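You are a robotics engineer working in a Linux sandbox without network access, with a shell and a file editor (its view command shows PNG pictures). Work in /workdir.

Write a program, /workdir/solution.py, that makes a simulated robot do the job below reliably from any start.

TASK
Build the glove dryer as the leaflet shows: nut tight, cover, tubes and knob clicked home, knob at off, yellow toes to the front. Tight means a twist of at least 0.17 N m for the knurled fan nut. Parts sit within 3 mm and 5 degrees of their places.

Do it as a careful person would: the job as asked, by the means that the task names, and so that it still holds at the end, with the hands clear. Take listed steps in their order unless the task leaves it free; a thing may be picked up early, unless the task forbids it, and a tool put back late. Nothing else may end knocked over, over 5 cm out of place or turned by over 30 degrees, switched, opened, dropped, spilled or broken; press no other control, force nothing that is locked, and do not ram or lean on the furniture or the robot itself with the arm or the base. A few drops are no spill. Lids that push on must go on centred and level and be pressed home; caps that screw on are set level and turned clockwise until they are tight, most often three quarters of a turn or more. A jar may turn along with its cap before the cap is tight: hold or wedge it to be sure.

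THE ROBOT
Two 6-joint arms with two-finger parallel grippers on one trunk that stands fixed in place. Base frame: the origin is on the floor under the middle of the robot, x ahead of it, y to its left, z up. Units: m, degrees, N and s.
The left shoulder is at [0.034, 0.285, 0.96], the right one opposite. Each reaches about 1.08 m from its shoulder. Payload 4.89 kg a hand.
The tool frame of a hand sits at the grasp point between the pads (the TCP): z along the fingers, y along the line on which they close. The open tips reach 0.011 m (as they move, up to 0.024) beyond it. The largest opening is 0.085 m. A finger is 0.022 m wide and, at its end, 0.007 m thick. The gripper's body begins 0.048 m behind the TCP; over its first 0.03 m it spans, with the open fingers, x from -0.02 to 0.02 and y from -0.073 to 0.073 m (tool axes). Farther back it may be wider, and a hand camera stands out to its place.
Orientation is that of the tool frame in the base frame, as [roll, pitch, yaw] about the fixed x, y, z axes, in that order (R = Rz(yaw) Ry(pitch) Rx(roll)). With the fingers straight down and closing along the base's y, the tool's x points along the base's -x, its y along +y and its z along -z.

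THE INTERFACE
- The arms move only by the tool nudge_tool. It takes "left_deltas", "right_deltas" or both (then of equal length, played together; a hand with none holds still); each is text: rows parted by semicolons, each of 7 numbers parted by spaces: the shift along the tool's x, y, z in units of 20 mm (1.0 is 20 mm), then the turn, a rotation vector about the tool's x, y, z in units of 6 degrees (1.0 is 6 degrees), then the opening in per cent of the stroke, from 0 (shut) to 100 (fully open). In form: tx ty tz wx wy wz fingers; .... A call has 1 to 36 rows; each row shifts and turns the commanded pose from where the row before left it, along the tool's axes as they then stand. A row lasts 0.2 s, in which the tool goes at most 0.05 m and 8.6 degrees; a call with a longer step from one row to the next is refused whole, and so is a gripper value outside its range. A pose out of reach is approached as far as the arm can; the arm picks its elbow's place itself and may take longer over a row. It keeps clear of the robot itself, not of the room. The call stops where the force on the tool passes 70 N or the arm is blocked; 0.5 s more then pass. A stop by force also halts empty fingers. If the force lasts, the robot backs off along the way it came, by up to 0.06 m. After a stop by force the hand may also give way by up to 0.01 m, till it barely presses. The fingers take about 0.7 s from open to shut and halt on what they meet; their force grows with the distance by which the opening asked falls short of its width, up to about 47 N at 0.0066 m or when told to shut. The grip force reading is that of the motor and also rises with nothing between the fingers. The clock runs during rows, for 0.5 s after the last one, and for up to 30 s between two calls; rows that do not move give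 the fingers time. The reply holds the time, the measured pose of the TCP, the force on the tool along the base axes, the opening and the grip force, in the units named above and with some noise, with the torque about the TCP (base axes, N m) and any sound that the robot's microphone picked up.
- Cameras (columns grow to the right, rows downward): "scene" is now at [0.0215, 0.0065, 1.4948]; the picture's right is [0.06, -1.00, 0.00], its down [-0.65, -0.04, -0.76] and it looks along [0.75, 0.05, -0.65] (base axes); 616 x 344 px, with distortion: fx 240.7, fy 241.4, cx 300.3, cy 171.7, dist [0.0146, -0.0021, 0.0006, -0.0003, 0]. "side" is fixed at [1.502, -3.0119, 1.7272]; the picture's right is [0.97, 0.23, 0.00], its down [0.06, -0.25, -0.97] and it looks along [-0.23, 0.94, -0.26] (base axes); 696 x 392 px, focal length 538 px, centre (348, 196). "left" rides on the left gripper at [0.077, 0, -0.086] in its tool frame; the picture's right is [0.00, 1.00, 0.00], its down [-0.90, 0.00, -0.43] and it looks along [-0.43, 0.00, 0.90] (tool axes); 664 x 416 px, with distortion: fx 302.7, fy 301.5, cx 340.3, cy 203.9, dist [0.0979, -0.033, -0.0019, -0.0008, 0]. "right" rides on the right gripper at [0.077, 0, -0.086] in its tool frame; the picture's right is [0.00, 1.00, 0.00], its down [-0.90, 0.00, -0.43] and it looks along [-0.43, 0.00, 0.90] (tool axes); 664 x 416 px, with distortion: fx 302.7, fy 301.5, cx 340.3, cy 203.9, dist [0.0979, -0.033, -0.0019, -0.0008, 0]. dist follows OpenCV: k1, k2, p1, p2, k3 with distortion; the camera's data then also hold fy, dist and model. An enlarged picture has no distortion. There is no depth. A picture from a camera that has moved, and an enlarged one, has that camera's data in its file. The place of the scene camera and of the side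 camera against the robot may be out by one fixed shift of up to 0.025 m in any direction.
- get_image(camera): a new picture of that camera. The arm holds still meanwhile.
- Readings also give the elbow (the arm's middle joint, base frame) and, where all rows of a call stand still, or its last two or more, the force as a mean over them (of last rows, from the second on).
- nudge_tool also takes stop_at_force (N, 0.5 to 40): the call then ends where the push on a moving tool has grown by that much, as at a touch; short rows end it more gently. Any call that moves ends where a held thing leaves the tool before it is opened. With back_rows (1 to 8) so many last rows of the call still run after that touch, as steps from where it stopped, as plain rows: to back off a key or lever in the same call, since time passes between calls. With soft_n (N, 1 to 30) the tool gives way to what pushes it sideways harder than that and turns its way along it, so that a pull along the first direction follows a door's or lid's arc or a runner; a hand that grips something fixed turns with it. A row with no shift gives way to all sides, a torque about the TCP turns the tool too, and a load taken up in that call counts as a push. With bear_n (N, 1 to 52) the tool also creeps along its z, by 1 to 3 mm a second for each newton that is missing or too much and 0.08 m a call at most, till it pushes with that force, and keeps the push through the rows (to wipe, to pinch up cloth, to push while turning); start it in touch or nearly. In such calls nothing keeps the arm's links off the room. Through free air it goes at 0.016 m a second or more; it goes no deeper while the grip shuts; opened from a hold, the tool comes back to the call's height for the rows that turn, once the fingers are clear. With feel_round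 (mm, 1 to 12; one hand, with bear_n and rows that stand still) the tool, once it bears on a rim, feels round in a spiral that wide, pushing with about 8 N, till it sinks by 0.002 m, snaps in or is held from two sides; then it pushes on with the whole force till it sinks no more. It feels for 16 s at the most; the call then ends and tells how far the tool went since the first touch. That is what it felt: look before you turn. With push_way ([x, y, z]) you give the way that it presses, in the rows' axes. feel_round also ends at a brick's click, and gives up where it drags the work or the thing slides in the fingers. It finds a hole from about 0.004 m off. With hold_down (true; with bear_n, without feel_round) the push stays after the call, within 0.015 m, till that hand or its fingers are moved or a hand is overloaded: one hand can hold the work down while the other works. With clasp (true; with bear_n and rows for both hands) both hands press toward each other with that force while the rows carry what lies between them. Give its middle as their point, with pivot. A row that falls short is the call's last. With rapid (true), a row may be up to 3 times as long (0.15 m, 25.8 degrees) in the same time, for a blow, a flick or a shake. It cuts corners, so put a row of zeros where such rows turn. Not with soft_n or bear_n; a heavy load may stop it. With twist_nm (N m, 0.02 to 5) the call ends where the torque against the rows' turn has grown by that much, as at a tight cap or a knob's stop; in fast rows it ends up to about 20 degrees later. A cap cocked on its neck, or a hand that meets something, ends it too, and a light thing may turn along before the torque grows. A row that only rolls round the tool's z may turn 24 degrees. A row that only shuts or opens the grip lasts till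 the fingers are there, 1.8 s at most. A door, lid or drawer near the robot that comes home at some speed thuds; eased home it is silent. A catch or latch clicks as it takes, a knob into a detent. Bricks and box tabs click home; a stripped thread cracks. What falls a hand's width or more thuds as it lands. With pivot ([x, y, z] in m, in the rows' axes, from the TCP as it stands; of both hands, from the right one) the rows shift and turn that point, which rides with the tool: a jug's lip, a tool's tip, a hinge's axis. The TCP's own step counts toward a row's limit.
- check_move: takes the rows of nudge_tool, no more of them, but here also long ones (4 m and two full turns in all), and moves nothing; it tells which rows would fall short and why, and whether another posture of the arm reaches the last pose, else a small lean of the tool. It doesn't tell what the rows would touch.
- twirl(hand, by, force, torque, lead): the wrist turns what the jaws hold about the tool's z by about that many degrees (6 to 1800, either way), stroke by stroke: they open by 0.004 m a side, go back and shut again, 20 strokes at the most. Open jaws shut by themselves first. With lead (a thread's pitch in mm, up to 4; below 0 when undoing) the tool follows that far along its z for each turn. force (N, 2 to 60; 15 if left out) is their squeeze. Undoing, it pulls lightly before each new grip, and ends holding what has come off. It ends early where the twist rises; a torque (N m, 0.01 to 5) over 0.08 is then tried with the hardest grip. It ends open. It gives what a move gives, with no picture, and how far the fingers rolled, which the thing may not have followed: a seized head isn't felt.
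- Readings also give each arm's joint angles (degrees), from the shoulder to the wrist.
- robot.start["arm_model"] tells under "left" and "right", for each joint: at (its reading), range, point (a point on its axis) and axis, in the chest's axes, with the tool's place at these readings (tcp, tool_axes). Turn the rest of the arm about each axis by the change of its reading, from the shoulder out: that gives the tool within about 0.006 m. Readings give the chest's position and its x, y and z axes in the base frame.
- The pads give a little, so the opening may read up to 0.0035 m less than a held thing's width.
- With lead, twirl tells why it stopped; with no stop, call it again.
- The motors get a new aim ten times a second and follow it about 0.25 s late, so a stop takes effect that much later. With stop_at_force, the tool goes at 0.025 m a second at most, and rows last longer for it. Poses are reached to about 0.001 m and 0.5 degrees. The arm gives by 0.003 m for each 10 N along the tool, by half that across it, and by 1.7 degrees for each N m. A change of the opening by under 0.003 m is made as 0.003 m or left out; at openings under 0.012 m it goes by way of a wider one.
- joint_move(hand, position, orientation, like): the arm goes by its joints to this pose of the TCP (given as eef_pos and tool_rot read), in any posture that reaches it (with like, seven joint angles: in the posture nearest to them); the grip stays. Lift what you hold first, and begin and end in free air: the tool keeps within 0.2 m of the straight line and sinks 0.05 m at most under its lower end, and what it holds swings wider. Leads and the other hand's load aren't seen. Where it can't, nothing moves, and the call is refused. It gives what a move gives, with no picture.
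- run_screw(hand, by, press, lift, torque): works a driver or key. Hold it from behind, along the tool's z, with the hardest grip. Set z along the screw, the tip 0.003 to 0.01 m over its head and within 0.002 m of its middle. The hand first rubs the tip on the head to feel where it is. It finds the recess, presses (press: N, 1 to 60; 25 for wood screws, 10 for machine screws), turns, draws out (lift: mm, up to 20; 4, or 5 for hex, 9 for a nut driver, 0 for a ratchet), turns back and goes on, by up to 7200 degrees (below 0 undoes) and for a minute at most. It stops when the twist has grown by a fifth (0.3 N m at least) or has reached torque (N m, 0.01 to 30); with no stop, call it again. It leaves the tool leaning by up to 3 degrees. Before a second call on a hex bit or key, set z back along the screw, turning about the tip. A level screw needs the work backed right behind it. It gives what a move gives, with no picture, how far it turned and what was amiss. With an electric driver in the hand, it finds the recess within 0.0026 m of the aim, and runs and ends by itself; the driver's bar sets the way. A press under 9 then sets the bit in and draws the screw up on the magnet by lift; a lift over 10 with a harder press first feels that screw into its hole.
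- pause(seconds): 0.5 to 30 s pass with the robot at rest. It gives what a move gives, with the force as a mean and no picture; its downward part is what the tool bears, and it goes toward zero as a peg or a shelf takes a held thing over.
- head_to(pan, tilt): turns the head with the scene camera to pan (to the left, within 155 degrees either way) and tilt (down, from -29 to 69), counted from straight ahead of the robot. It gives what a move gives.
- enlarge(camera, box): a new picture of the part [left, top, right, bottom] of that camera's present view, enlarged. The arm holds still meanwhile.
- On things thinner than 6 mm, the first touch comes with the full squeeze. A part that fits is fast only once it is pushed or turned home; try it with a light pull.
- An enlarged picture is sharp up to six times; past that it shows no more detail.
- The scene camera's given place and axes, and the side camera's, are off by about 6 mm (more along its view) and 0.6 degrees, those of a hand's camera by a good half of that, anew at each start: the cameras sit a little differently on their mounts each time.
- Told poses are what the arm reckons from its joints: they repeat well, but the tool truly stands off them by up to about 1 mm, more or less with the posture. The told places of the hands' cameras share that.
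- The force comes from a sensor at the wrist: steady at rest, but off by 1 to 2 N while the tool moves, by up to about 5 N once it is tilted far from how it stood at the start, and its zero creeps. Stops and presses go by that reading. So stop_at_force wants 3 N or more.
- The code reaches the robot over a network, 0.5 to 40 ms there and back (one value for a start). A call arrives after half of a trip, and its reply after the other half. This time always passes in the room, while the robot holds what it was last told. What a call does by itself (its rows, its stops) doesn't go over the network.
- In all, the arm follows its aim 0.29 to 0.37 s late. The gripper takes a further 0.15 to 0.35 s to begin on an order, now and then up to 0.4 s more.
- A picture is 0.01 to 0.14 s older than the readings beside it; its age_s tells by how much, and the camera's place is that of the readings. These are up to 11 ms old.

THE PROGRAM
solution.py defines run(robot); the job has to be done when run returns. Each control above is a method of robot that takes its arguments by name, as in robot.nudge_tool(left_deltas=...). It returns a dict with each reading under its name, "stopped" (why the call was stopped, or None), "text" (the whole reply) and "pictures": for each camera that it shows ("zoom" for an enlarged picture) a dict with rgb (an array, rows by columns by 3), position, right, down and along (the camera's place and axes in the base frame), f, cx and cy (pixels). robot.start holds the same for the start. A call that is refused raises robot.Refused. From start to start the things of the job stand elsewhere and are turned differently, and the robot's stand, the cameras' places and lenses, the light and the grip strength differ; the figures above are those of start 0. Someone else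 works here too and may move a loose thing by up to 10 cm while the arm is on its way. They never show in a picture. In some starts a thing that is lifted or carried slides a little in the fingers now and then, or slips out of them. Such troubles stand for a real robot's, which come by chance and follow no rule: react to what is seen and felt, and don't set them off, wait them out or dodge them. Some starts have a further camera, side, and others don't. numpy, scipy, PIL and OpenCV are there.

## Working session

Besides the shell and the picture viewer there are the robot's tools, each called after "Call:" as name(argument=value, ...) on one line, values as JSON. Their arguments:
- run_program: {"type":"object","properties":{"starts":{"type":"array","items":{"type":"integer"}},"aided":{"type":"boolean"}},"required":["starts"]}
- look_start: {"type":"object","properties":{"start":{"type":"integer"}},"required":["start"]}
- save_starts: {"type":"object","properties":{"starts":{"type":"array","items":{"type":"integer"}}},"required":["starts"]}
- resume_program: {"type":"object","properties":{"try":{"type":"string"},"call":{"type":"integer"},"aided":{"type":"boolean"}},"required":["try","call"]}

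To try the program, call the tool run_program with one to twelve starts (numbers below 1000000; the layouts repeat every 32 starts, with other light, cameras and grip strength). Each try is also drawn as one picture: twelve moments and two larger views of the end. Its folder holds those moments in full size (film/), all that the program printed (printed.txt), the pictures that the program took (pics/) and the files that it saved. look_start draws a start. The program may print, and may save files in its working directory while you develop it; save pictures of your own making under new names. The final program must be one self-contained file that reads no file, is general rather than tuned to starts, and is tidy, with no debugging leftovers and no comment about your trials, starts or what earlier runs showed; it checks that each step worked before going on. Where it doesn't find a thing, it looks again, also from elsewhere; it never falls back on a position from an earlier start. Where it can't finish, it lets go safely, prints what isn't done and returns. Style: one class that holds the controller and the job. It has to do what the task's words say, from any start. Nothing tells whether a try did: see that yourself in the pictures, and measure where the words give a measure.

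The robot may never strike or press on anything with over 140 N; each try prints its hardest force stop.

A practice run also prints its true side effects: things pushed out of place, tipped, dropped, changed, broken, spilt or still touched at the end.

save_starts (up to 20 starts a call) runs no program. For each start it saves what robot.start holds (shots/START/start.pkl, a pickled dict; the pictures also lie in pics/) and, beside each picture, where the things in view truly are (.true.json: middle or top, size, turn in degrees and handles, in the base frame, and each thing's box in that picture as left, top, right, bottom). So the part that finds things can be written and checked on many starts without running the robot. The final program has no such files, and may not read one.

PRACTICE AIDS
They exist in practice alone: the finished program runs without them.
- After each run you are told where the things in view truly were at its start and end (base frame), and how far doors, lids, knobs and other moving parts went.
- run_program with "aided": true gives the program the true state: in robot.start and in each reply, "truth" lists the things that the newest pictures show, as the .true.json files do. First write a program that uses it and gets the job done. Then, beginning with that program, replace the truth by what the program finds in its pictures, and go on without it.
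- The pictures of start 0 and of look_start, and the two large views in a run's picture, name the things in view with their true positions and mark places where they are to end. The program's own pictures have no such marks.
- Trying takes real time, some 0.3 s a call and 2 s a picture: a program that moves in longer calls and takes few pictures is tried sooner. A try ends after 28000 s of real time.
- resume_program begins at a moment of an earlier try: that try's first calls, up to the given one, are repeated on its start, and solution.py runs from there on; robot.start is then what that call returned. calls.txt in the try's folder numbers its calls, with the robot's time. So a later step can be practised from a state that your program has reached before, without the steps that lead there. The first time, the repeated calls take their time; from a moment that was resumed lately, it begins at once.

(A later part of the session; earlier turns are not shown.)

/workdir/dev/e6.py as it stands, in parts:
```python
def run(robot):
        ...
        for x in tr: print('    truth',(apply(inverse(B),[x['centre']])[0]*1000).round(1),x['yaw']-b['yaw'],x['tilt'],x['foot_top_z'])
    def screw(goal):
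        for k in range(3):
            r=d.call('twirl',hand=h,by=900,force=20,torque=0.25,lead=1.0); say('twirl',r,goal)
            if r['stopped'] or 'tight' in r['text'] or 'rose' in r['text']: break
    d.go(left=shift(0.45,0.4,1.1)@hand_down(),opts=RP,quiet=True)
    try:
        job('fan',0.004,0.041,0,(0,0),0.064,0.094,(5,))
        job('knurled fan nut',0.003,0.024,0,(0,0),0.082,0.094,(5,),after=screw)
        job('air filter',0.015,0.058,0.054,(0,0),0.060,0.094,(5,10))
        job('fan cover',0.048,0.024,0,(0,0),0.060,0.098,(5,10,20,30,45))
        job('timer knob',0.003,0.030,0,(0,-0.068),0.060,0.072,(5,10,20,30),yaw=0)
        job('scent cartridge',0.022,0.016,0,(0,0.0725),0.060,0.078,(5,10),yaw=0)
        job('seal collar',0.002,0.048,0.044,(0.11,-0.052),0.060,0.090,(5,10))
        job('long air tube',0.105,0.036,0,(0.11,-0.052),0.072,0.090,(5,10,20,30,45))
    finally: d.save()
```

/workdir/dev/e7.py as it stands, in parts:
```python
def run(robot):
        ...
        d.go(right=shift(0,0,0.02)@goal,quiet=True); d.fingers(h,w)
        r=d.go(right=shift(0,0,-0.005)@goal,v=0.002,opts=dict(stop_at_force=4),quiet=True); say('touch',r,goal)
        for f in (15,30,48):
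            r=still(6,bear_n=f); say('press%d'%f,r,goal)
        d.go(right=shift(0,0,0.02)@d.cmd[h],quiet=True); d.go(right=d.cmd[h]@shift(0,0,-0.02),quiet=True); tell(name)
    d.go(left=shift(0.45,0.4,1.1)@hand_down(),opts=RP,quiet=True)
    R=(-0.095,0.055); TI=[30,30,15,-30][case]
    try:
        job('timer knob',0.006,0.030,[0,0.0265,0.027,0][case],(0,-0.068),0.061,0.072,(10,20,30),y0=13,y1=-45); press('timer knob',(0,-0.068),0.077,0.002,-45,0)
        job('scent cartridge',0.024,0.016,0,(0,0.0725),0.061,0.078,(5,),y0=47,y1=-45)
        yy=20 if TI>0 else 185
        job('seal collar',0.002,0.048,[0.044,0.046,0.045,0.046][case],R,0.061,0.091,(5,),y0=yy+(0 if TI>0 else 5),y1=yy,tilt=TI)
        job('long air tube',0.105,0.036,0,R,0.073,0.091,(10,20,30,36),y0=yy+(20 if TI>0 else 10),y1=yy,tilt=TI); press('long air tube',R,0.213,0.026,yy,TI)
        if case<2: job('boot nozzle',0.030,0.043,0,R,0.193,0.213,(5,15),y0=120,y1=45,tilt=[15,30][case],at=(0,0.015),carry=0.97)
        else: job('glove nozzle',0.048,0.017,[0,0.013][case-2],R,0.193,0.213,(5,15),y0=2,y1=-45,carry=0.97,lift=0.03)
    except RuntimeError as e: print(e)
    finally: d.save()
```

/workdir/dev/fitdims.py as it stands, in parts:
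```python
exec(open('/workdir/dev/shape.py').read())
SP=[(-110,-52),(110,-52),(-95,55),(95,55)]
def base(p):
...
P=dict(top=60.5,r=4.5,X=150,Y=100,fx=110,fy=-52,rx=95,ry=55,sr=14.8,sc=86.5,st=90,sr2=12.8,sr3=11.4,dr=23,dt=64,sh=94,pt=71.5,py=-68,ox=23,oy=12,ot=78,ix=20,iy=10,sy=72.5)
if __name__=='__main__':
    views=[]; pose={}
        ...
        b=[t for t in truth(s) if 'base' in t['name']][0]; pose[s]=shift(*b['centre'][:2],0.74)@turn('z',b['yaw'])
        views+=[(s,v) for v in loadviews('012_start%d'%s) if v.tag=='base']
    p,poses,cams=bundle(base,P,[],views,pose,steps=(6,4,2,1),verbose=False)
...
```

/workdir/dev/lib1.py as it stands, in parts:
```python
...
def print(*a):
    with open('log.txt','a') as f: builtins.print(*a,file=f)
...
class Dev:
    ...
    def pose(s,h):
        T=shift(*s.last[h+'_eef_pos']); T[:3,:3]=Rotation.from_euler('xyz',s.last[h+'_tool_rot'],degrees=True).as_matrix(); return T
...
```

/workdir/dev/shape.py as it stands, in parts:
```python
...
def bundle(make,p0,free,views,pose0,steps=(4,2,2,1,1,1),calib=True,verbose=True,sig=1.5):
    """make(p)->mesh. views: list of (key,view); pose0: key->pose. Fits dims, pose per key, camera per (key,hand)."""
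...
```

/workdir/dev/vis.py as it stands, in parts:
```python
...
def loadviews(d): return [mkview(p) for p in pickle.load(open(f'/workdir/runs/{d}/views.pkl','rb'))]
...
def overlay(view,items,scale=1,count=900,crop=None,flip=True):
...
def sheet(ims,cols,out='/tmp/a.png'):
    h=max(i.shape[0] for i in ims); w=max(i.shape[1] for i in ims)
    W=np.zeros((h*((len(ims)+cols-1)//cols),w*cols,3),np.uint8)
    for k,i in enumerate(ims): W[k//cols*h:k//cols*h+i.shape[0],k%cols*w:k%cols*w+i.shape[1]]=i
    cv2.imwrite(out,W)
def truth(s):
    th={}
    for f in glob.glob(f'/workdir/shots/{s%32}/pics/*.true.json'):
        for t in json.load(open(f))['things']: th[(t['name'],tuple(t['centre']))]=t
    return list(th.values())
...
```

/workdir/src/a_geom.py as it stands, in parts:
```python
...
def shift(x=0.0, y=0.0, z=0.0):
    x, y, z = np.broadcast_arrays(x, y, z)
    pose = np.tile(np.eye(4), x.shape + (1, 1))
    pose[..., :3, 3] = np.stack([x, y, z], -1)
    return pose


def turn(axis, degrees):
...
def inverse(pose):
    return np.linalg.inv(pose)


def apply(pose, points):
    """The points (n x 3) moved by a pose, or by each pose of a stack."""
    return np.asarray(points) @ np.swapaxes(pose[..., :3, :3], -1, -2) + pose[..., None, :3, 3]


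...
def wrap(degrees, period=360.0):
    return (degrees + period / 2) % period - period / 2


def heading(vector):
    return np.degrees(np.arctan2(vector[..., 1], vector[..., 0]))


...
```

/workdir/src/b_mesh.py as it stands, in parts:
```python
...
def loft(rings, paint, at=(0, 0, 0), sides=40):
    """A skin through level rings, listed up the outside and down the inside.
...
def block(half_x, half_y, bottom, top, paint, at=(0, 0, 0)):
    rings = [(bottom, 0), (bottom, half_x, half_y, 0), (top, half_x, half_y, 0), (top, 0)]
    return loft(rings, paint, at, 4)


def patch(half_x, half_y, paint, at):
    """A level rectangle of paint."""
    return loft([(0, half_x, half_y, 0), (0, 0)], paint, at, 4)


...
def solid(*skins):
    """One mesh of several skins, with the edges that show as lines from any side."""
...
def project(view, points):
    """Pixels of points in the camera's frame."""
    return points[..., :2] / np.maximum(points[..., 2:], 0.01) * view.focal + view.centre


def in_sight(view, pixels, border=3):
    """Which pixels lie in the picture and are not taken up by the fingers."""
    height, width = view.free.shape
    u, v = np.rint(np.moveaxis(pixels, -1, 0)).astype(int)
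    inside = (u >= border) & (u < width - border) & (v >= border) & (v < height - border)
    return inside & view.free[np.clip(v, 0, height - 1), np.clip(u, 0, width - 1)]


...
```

View /tmp/a.png

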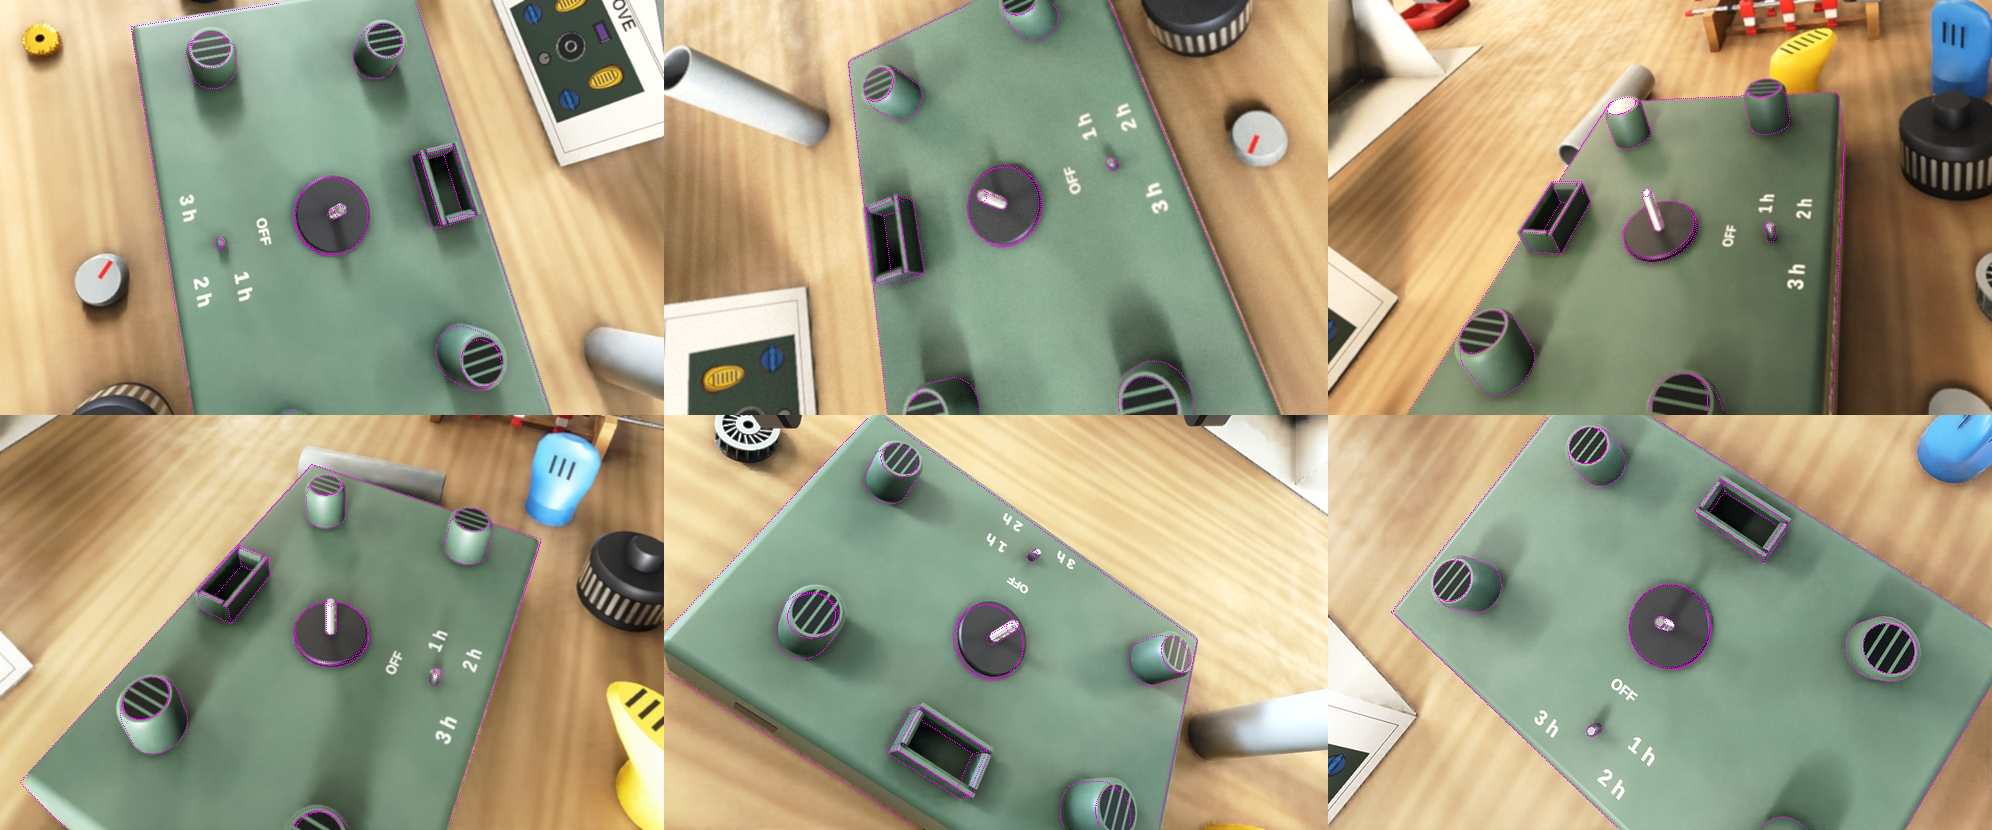

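```bash
cd /workdir; cat > dev/fitparts.py <<'E'
exec(open('/workdir/dev/shape.py').read())
exec(open('/workdir/dev/fitdims.py').read().split("if __name__")[0])
P.update(top=61,r=4.5,st=91,sc=87,sr=14.9,dt=65,sh=94,pt=71,ot=79,ix=20.5,iy=10,sy=72,dr=23.2)
BM=base(P); CAL={}
def calibrated(s):
    V=loadviews('012_start%d'%s); b=[t for t in truth(s) if 'base' in t['name']][0]
    vs=[(0,v) for v in V if v.tag=='base']
    p,poses,cams=bundle(base,P,[],vs,{0:shift(*b['centre'][:2],0.74)@turn('z',b['yaw'])},steps=(6,4,2,1,1),verbose=False)
    CAL[s]=cams,poses[0]
    for v in V: v.told=v.pose=v.told@cams[(0,v.hand)]
    return V
def ring(p): return solid(loft([(0,p['i']),(0,p['r']),(p['h'],p['r']),(p['h'],p['i']),(0,p['i'])],'a'))
def fan(p): return solid(loft([(0,3.3),(0,p['r']),(p['h'],p['r']),(p['h'],p['a']),(p['h'],p['b']),(p['h'],p['c']),(0,p['c'])],'a a a b a a'))
def nut(p): return solid(loft([(0,3),(0,9),(1,9),(1,p['r']),(p['h'],p['r']),(p['h'],p['c']),(0,p['c'])],'a'))
def cover(p): return solid(loft([(0,0),(0,p['r']),(p['s0'],p['r']),(p['s1'],p['r']),(p['h']-2,p['r']),(p['h'],p['r']-2),(p['h'],p['k']),(p['t'],p['k']),(p['t'],0)],'a a a a a a a a'))
def knob(p): return solid(loft([(0,0),(0,p['r']),(p['h'],p['q']),(p['h'],0)],'a'),patch(p['w'],p['l'],'r',(0,p['y'],p['h']+.1)))
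def cart(p): return solid(block(p['x'],p['y'],0,p['h'],'a'))
def boot(p): return solid(loft([(0,22),(p['z0'],22)]+[(p['z%d'%i],p['x%d'%i],p['y%d'%i],p['c%d'%i]) for i in (1,2,3,4)]+[(p['z4'],0,0,p['c4'])],'a'))
def glove(p): return solid(loft([(0,22),(p['z0'],22)]+[(p['z%d'%i],p['x%d'%i],p['y%d'%i],0) for i in (1,2,3,4,5)]+[(p['z5'],0)],'a'))
K={'fan':(fan,dict(r=20,h=18,a=15.5,b=7.7,c=3.3)),'air filter':(ring,dict(r=29,i=23,h=38)),'seal collar':(ring,dict(r=24,i=15.3,h=12)),'knurled fan nut':(nut,dict(r=12,h=11,c=3)),
'fan cover':(cover,dict(r=33,s0=6,s1=30,h=45,k=11.8,t=61)),'timer knob':(knob,dict(r=15.3,q=13.5,h=16,w=1.3,l=6.5,y=6.5)),'scent cartridge':(cart,dict(x=17.7,y=7.7,h=40)),
'boot nozzle':(boot,dict(z0=20,z1=32,x1=21.5,y1=23.3,c1=-1.7,z2=44,x2=20,y2=30.5,c2=-10.5,z3=55,x3=18,y3=35,c3=-17,z4=60,x4=13,y4=30,c4=-17)),
'glove nozzle':(glove,dict(z0=20,z1=30,x1=24,y1=17,z2=44,x2=27,y2=9,z3=68,x3=27,y3=7.3,z4=78,x4=22,y4=6.3,z5=83,x5=12,y5=4.5)),'long air tube':(ring,dict(r=18,i=15.3,h=140))}
if __name__=='__main__':
    S=(128,129,130,132,133,135,142,146,147,157); VV={s:calibrated(s) for s in S}
    pickle.dump(CAL,open('/workdir/dev/cal.pkl','wb')); ims=[]
    for name,(mk,p0) in K.items():
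        views=[];pose={}
        for s in S:
            for k,t in enumerate(t for t in truth(s) if t['name']==name and t['tilt']<5):
                if k>0: continue
                T=shift(*t['centre'][:2],0.74)@turn('z',t['yaw'])@shift(0,0.015*(name=='boot nozzle'),0); pose[s]=T
                for v in VV[s]:
                    px=project(v,apply(inverse(v.pose)@T,mk(p0).corners))
                    if in_sight(v,px).all() and px[:,1].max()<(415 if v.tag=='survey' else 300): views.append((s,v))
        views=views[::len(views)//45+1]; pose={s:pose[s] for s,_ in views}
        p,poses,_=bundle(mk,p0,[],views,pose,steps=(2,1),calib=False,verbose=False)
        p,poses,_=bundle(mk,p0,[k for k in p0 if k not in('s0','s1')],views,poses,steps=(1,1),calib=False,verbose=False,sig=.6)
        d=np.array([(poses[k][:3,3]-pose[k][:3,3])*1000 for k in pose])
        print(name,len(views),{k:round(float(x),1) for k,x in p.items()},'d',d.mean(0).round(1),d.std(0).round(1),'yaw',np.std([wrap(heading(poses[k][:3,0])-heading(pose[k][:3,0])) for k in pose]).round(1))
        ims+=[overlay(v,[(mk(p),poses[k])],2,400,(240,240)) for k,v in views[::max(1,len(views)//4)][:4]]
    sheet(ims,8)
E
time OMP_NUM_THREADS=1 python dev/fitparts.py
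```

```text
fan 30 {'r': 21.2, 'h': 16.2, 'a': 16.0, 'b': 8.1, 'c': 2.6} d [-1.   0.8  2.8] [1.4 1.3 2.1] yaw 3.8
air filter 26 {'r': 29.3, 'i': 23.2, 'h': 36.7} d [-0.6  0.   3.1] [0.8 1.3 1.4] yaw 2.6
seal collar 32 {'r': 24.2, 'i': 15.5, 'h': 10.4} d [-0.3  0.5  2.2] [1.5 1.8 2.1] yaw 1.8
knurled fan nut 31 {'r': 11.7, 'h': 10.9, 'c': 2.6} d [-0.8  0.1  0.5] [1.2 0.7 1.6] yaw 2.8
fan cover 27 {'r': 33.3, 's0': 6.0, 's1': 30.0, 'h': 44.6, 'k': 11.2, 't': 61.6} d [-1.1  0.7  1. ] [1.2 0.7 1.2] yaw 2.9
timer knob 32 {'r': 16.0, 'q': 14.1, 'h': 16.2, 'w': 0.1, 'l': 6.1, 'y': 7.2} d [-1.   0.2  0.6] [2.1 1.  1.8] yaw 4.7
scent cartridge 44 {'x': 17.4, 'y': 7.6, 'h': 38.8} d [-0.4  0.3  1. ] [1.2 1.4 2.5] yaw 0.8
boot nozzle 25 {'z0': 19.7, 'z1': 32.1, 'x1': 21.5, 'y1': 23.3, 'c1': -2.0, 'z2': 43.9, 'x2': 21.1, 'y2': 30.8, 'c2': -10.7, 'z3': 53.8, 'x3': 19.6, 'y3': 35.0, 'c3': -16.9, 'z4': 60.2, 'x4': 15.1, 'y4': 31.3, 'c4': -16.8} d [-0.9  0.4  2.4] [1.3 1.4 1.3] yaw 0.7
glove nozzle 32 {'z0': 19.5, 'z1': 29.6, 'x1': 23.6, 'y1': 16.3, 'z2': 44.0, 'x2': 26.6, 'y2': 9.0, 'z3': 67.8, 'x3': 26.7, 'y3': 7.7, 'z4': 78.1, 'x4': 21.9, 'y4': 6.3, 'z5': 82.9, 'x5': 13.1, 'y5': 5.1} d [-0.4  0.3  1.5] [2.2 1.3 1.3] yaw 1.0
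long air tube 13 {'r': 17.9, 'i': 15.1, 'h': 138.8} d [-0.2  1.2  2.4] [0.1 1.4 0.6] yaw 5.4
real	0m21.872s
user	0m18.658s
sys	0m3.102s
```

View /tmp/a.png

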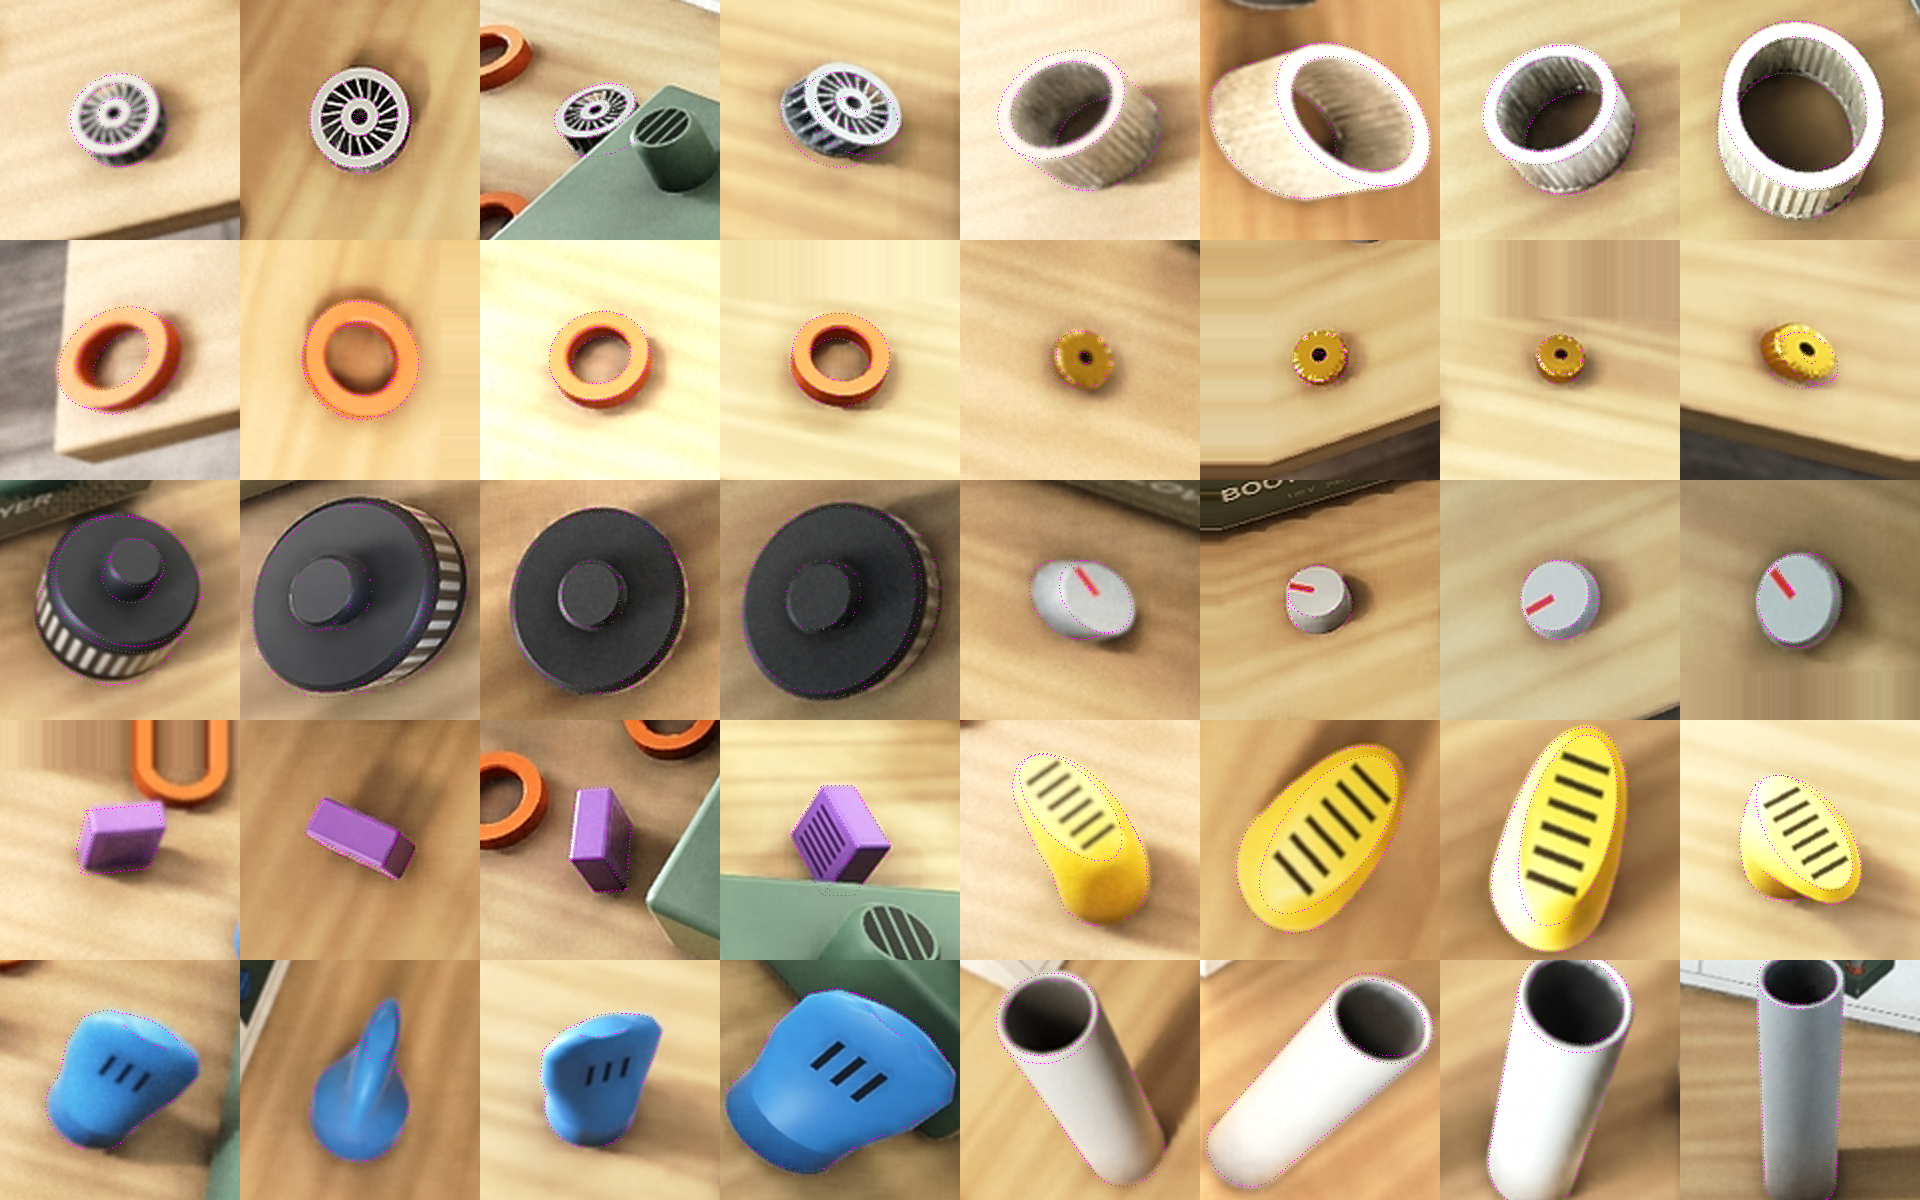

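```bash
cd /workdir; ls; ls src dev; cat src/a_geom.py
```

```text
dev
pics
runs
shots
solution.py
src
start0
dev:
cal.pkl
e1.py
e2.py
e3.py
e4.py
e5.py
e6.py
e7.py
e8.py
fitdims.py
fitparts.py
lg.sh
lib0.py
lib1.py
mk.sh
rect.py
shape.py
sheet.py
vis.py

src:
a_geom.py
b_mesh.py
from types import SimpleNamespace as Record

import cv2
import numpy as np
from scipy.spatial.transform import Rotation

MM = 0.001
HANDS = ("left", "right")


# --------------------------------------------------------------------------------------
# Poses: 4 x 4 matrices, angles in degrees. Most functions also take stacks of them.
# --------------------------------------------------------------------------------------

def shift(x=0.0, y=0.0, z=0.0):
    x, y, z = np.broadcast_arrays(x, y, z)
    pose = np.tile(np.eye(4), x.shape + (1, 1))
    pose[..., :3, 3] = np.stack([x, y, z], -1)
    return pose


def turn(axis, degrees):
    angle = np.radians(degrees)
    i, j = {"x": (1, 2), "y": (2, 0), "z": (0, 1)}[axis]
    pose = np.tile(np.eye(4), np.shape(angle) + (1, 1))
    pose[..., i, i] = pose[..., j, j] = np.cos(angle)
    pose[..., j, i] = np.sin(angle)
    pose[..., i, j] = -np.sin(angle)
    return pose


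def twist(values):
    """The pose with this shift (m) and rotation vector (degrees)."""
    pose = shift(*values[:3])
    pose[:3, :3] = Rotation.from_rotvec(values[3:6], degrees=True).as_matrix()
    return pose


def untwist(pose):
    return np.r_[pose[:3, 3], Rotation.from_matrix(pose[:3, :3]).as_rotvec(degrees=True)]


def inverse(pose):
    return np.linalg.inv(pose)


def apply(pose, points):
    """The points (n x 3) moved by a pose, or by each pose of a stack."""
    return np.asarray(points) @ np.swapaxes(pose[..., :3, :3], -1, -2) + pose[..., None, :3, 3]


def norm(vectors):
    return np.linalg.norm(vectors, axis=-1)


def unit(vectors):
    return vectors / np.maximum(norm(vectors), 1e-12)[..., None]


def dot(first, second):
    return (first * second).sum(-1)


def wrap(degrees, period=360.0):
    return (degrees + period / 2) % period - period / 2


def heading(vector):
    return np.degrees(np.arctan2(vector[..., 1], vector[..., 0]))


def lean(pose):
    """The angle between a pose's z axis and the vertical."""
    return np.degrees(np.arccos(np.clip(pose[..., 2, 2], -1, 1)))


def hand_down(yaw=0.0, tilt=0.0):
    """Fingers down, then tipped toward the heading yaw; the camera is on the side facing away."""
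    return turn("z", yaw) @ turn("y", 180.0 - np.asarray(tilt, float))


# --------------------------------------------------------------------------------------
# The arms. The left one is the mirror image of the right one.
# --------------------------------------------------------------------------------------

ARM_ROOT = np.array([0.06, -0.42, 0.96])
UPPER_ARM, FOREARM, WRIST_ASIDE, WRIST_AHEAD, HAND_LENGTH = 0.425, 0.392, 0.134, 0.0998, 0.2422
JOINT_LOW = np.array([-100.0, -60.0, 8.0, -40.0, 22.0, -171.0])
JOINT_HIGH = np.array([100.0, 105.0, 150.0, 265.0, 158.0, 171.0])
MIRROR = np.diag([1.0, -1.0, 1.0, 1.0])
UP = np.array([0.0, 0.0, 1.0])


def as_right_arm(hand, pose):
    return MIRROR @ pose @ MIRROR if hand == "left" else pose


def arm_plane(point, aside):
    """Swing angle and axes of the arm's plane when the point lies so far to the side of it."""
    offset = point - ARM_ROOT
    swing = np.arctan2(offset[..., 1], offset[..., 0]) - np.arcsin(
        np.clip(aside / np.maximum(norm(offset[..., :2]), 1e-6), -1, 1))
    ahead = np.stack([np.cos(swing), np.sin(swing), 0 * swing], -1)
    return swing, ahead, np.cross(UP, ahead)


def solve_arm(hand, pose):
    """Joint angles for tool poses, whether they are usable, and the chain of joint centres."""
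    pose = as_right_arm(hand, pose)
    tool_x, tool_z = pose[..., :3, 0], pose[..., :3, 2]
    wrist3 = pose[..., :3, 3] - HAND_LENGTH * tool_z
    swing, ahead, left = arm_plane(wrist3, WRIST_ASIDE)
    bend = np.arccos(np.clip(dot(tool_z, left), -1, 1))
    pitch = np.arctan2(dot(tool_z, ahead), -tool_z[..., 2])
    link = np.cos(pitch)[..., None] * ahead + np.sin(pitch)[..., None] * UP
    roll = np.arctan2(dot(np.cross(-link, tool_x), tool_z), dot(-link, tool_x))
    wrist2 = wrist3 - WRIST_AHEAD * link
    wrist1 = wrist2 - WRIST_ASIDE * left
    out, high = dot(wrist1 - ARM_ROOT, ahead), wrist1[..., 2] - ARM_ROOT[2]
    cosine = (out ** 2 + high ** 2 - UPPER_ARM ** 2 - FOREARM ** 2) / (2 * UPPER_ARM * FOREARM)
    elbow = np.arccos(np.clip(cosine, -1, 1))
    shoulder = np.arctan2(out, high) - np.arctan2(FOREARM * np.sin(elbow),
                                                  UPPER_ARM + FOREARM * np.cos(elbow))
    joints = np.degrees(np.stack([swing, shoulder, elbow, shoulder + elbow + pitch, bend, roll], -1))
    usable = ((joints > JOINT_LOW) & (joints < JOINT_HIGH)).all(-1)
    middle = ARM_ROOT + UPPER_ARM * (np.sin(shoulder)[..., None] * ahead + np.cos(shoulder)[..., None] * UP)
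    chain = np.stack([middle, wrist1, wrist2, wrist3], -2)
    return joints, usable, chain * [1, -1, 1] if hand == "left" else chain


def blend(hand, start, end, shares):
    """Tool poses on the straight line from start to end, the wrist's joints turning evenly."""
    ends = np.stack([start, end])
    joints = solve_arm(hand, ends)[0]
    wrists = np.stack([joints[:, 3] - joints[:, 1] - joints[:, 2], joints[:, 4], joints[:, 5]], -1)
    values = np.hstack([as_right_arm(hand, ends)[:, :3, 3], wrists])
    x, y, z, pitch, bend, roll = (values[0] + np.outer(shares, values[1] - values[0])).T
    swing = arm_plane(np.stack([x, y, z], -1), WRIST_ASIDE + HAND_LENGTH * np.cos(np.radians(bend)))[0]
    poses = shift(x, y, z) @ hand_down(np.degrees(swing), pitch) @ turn("x", bend - 90) @ turn("z", roll)
    return as_right_arm(hand, poses)
```

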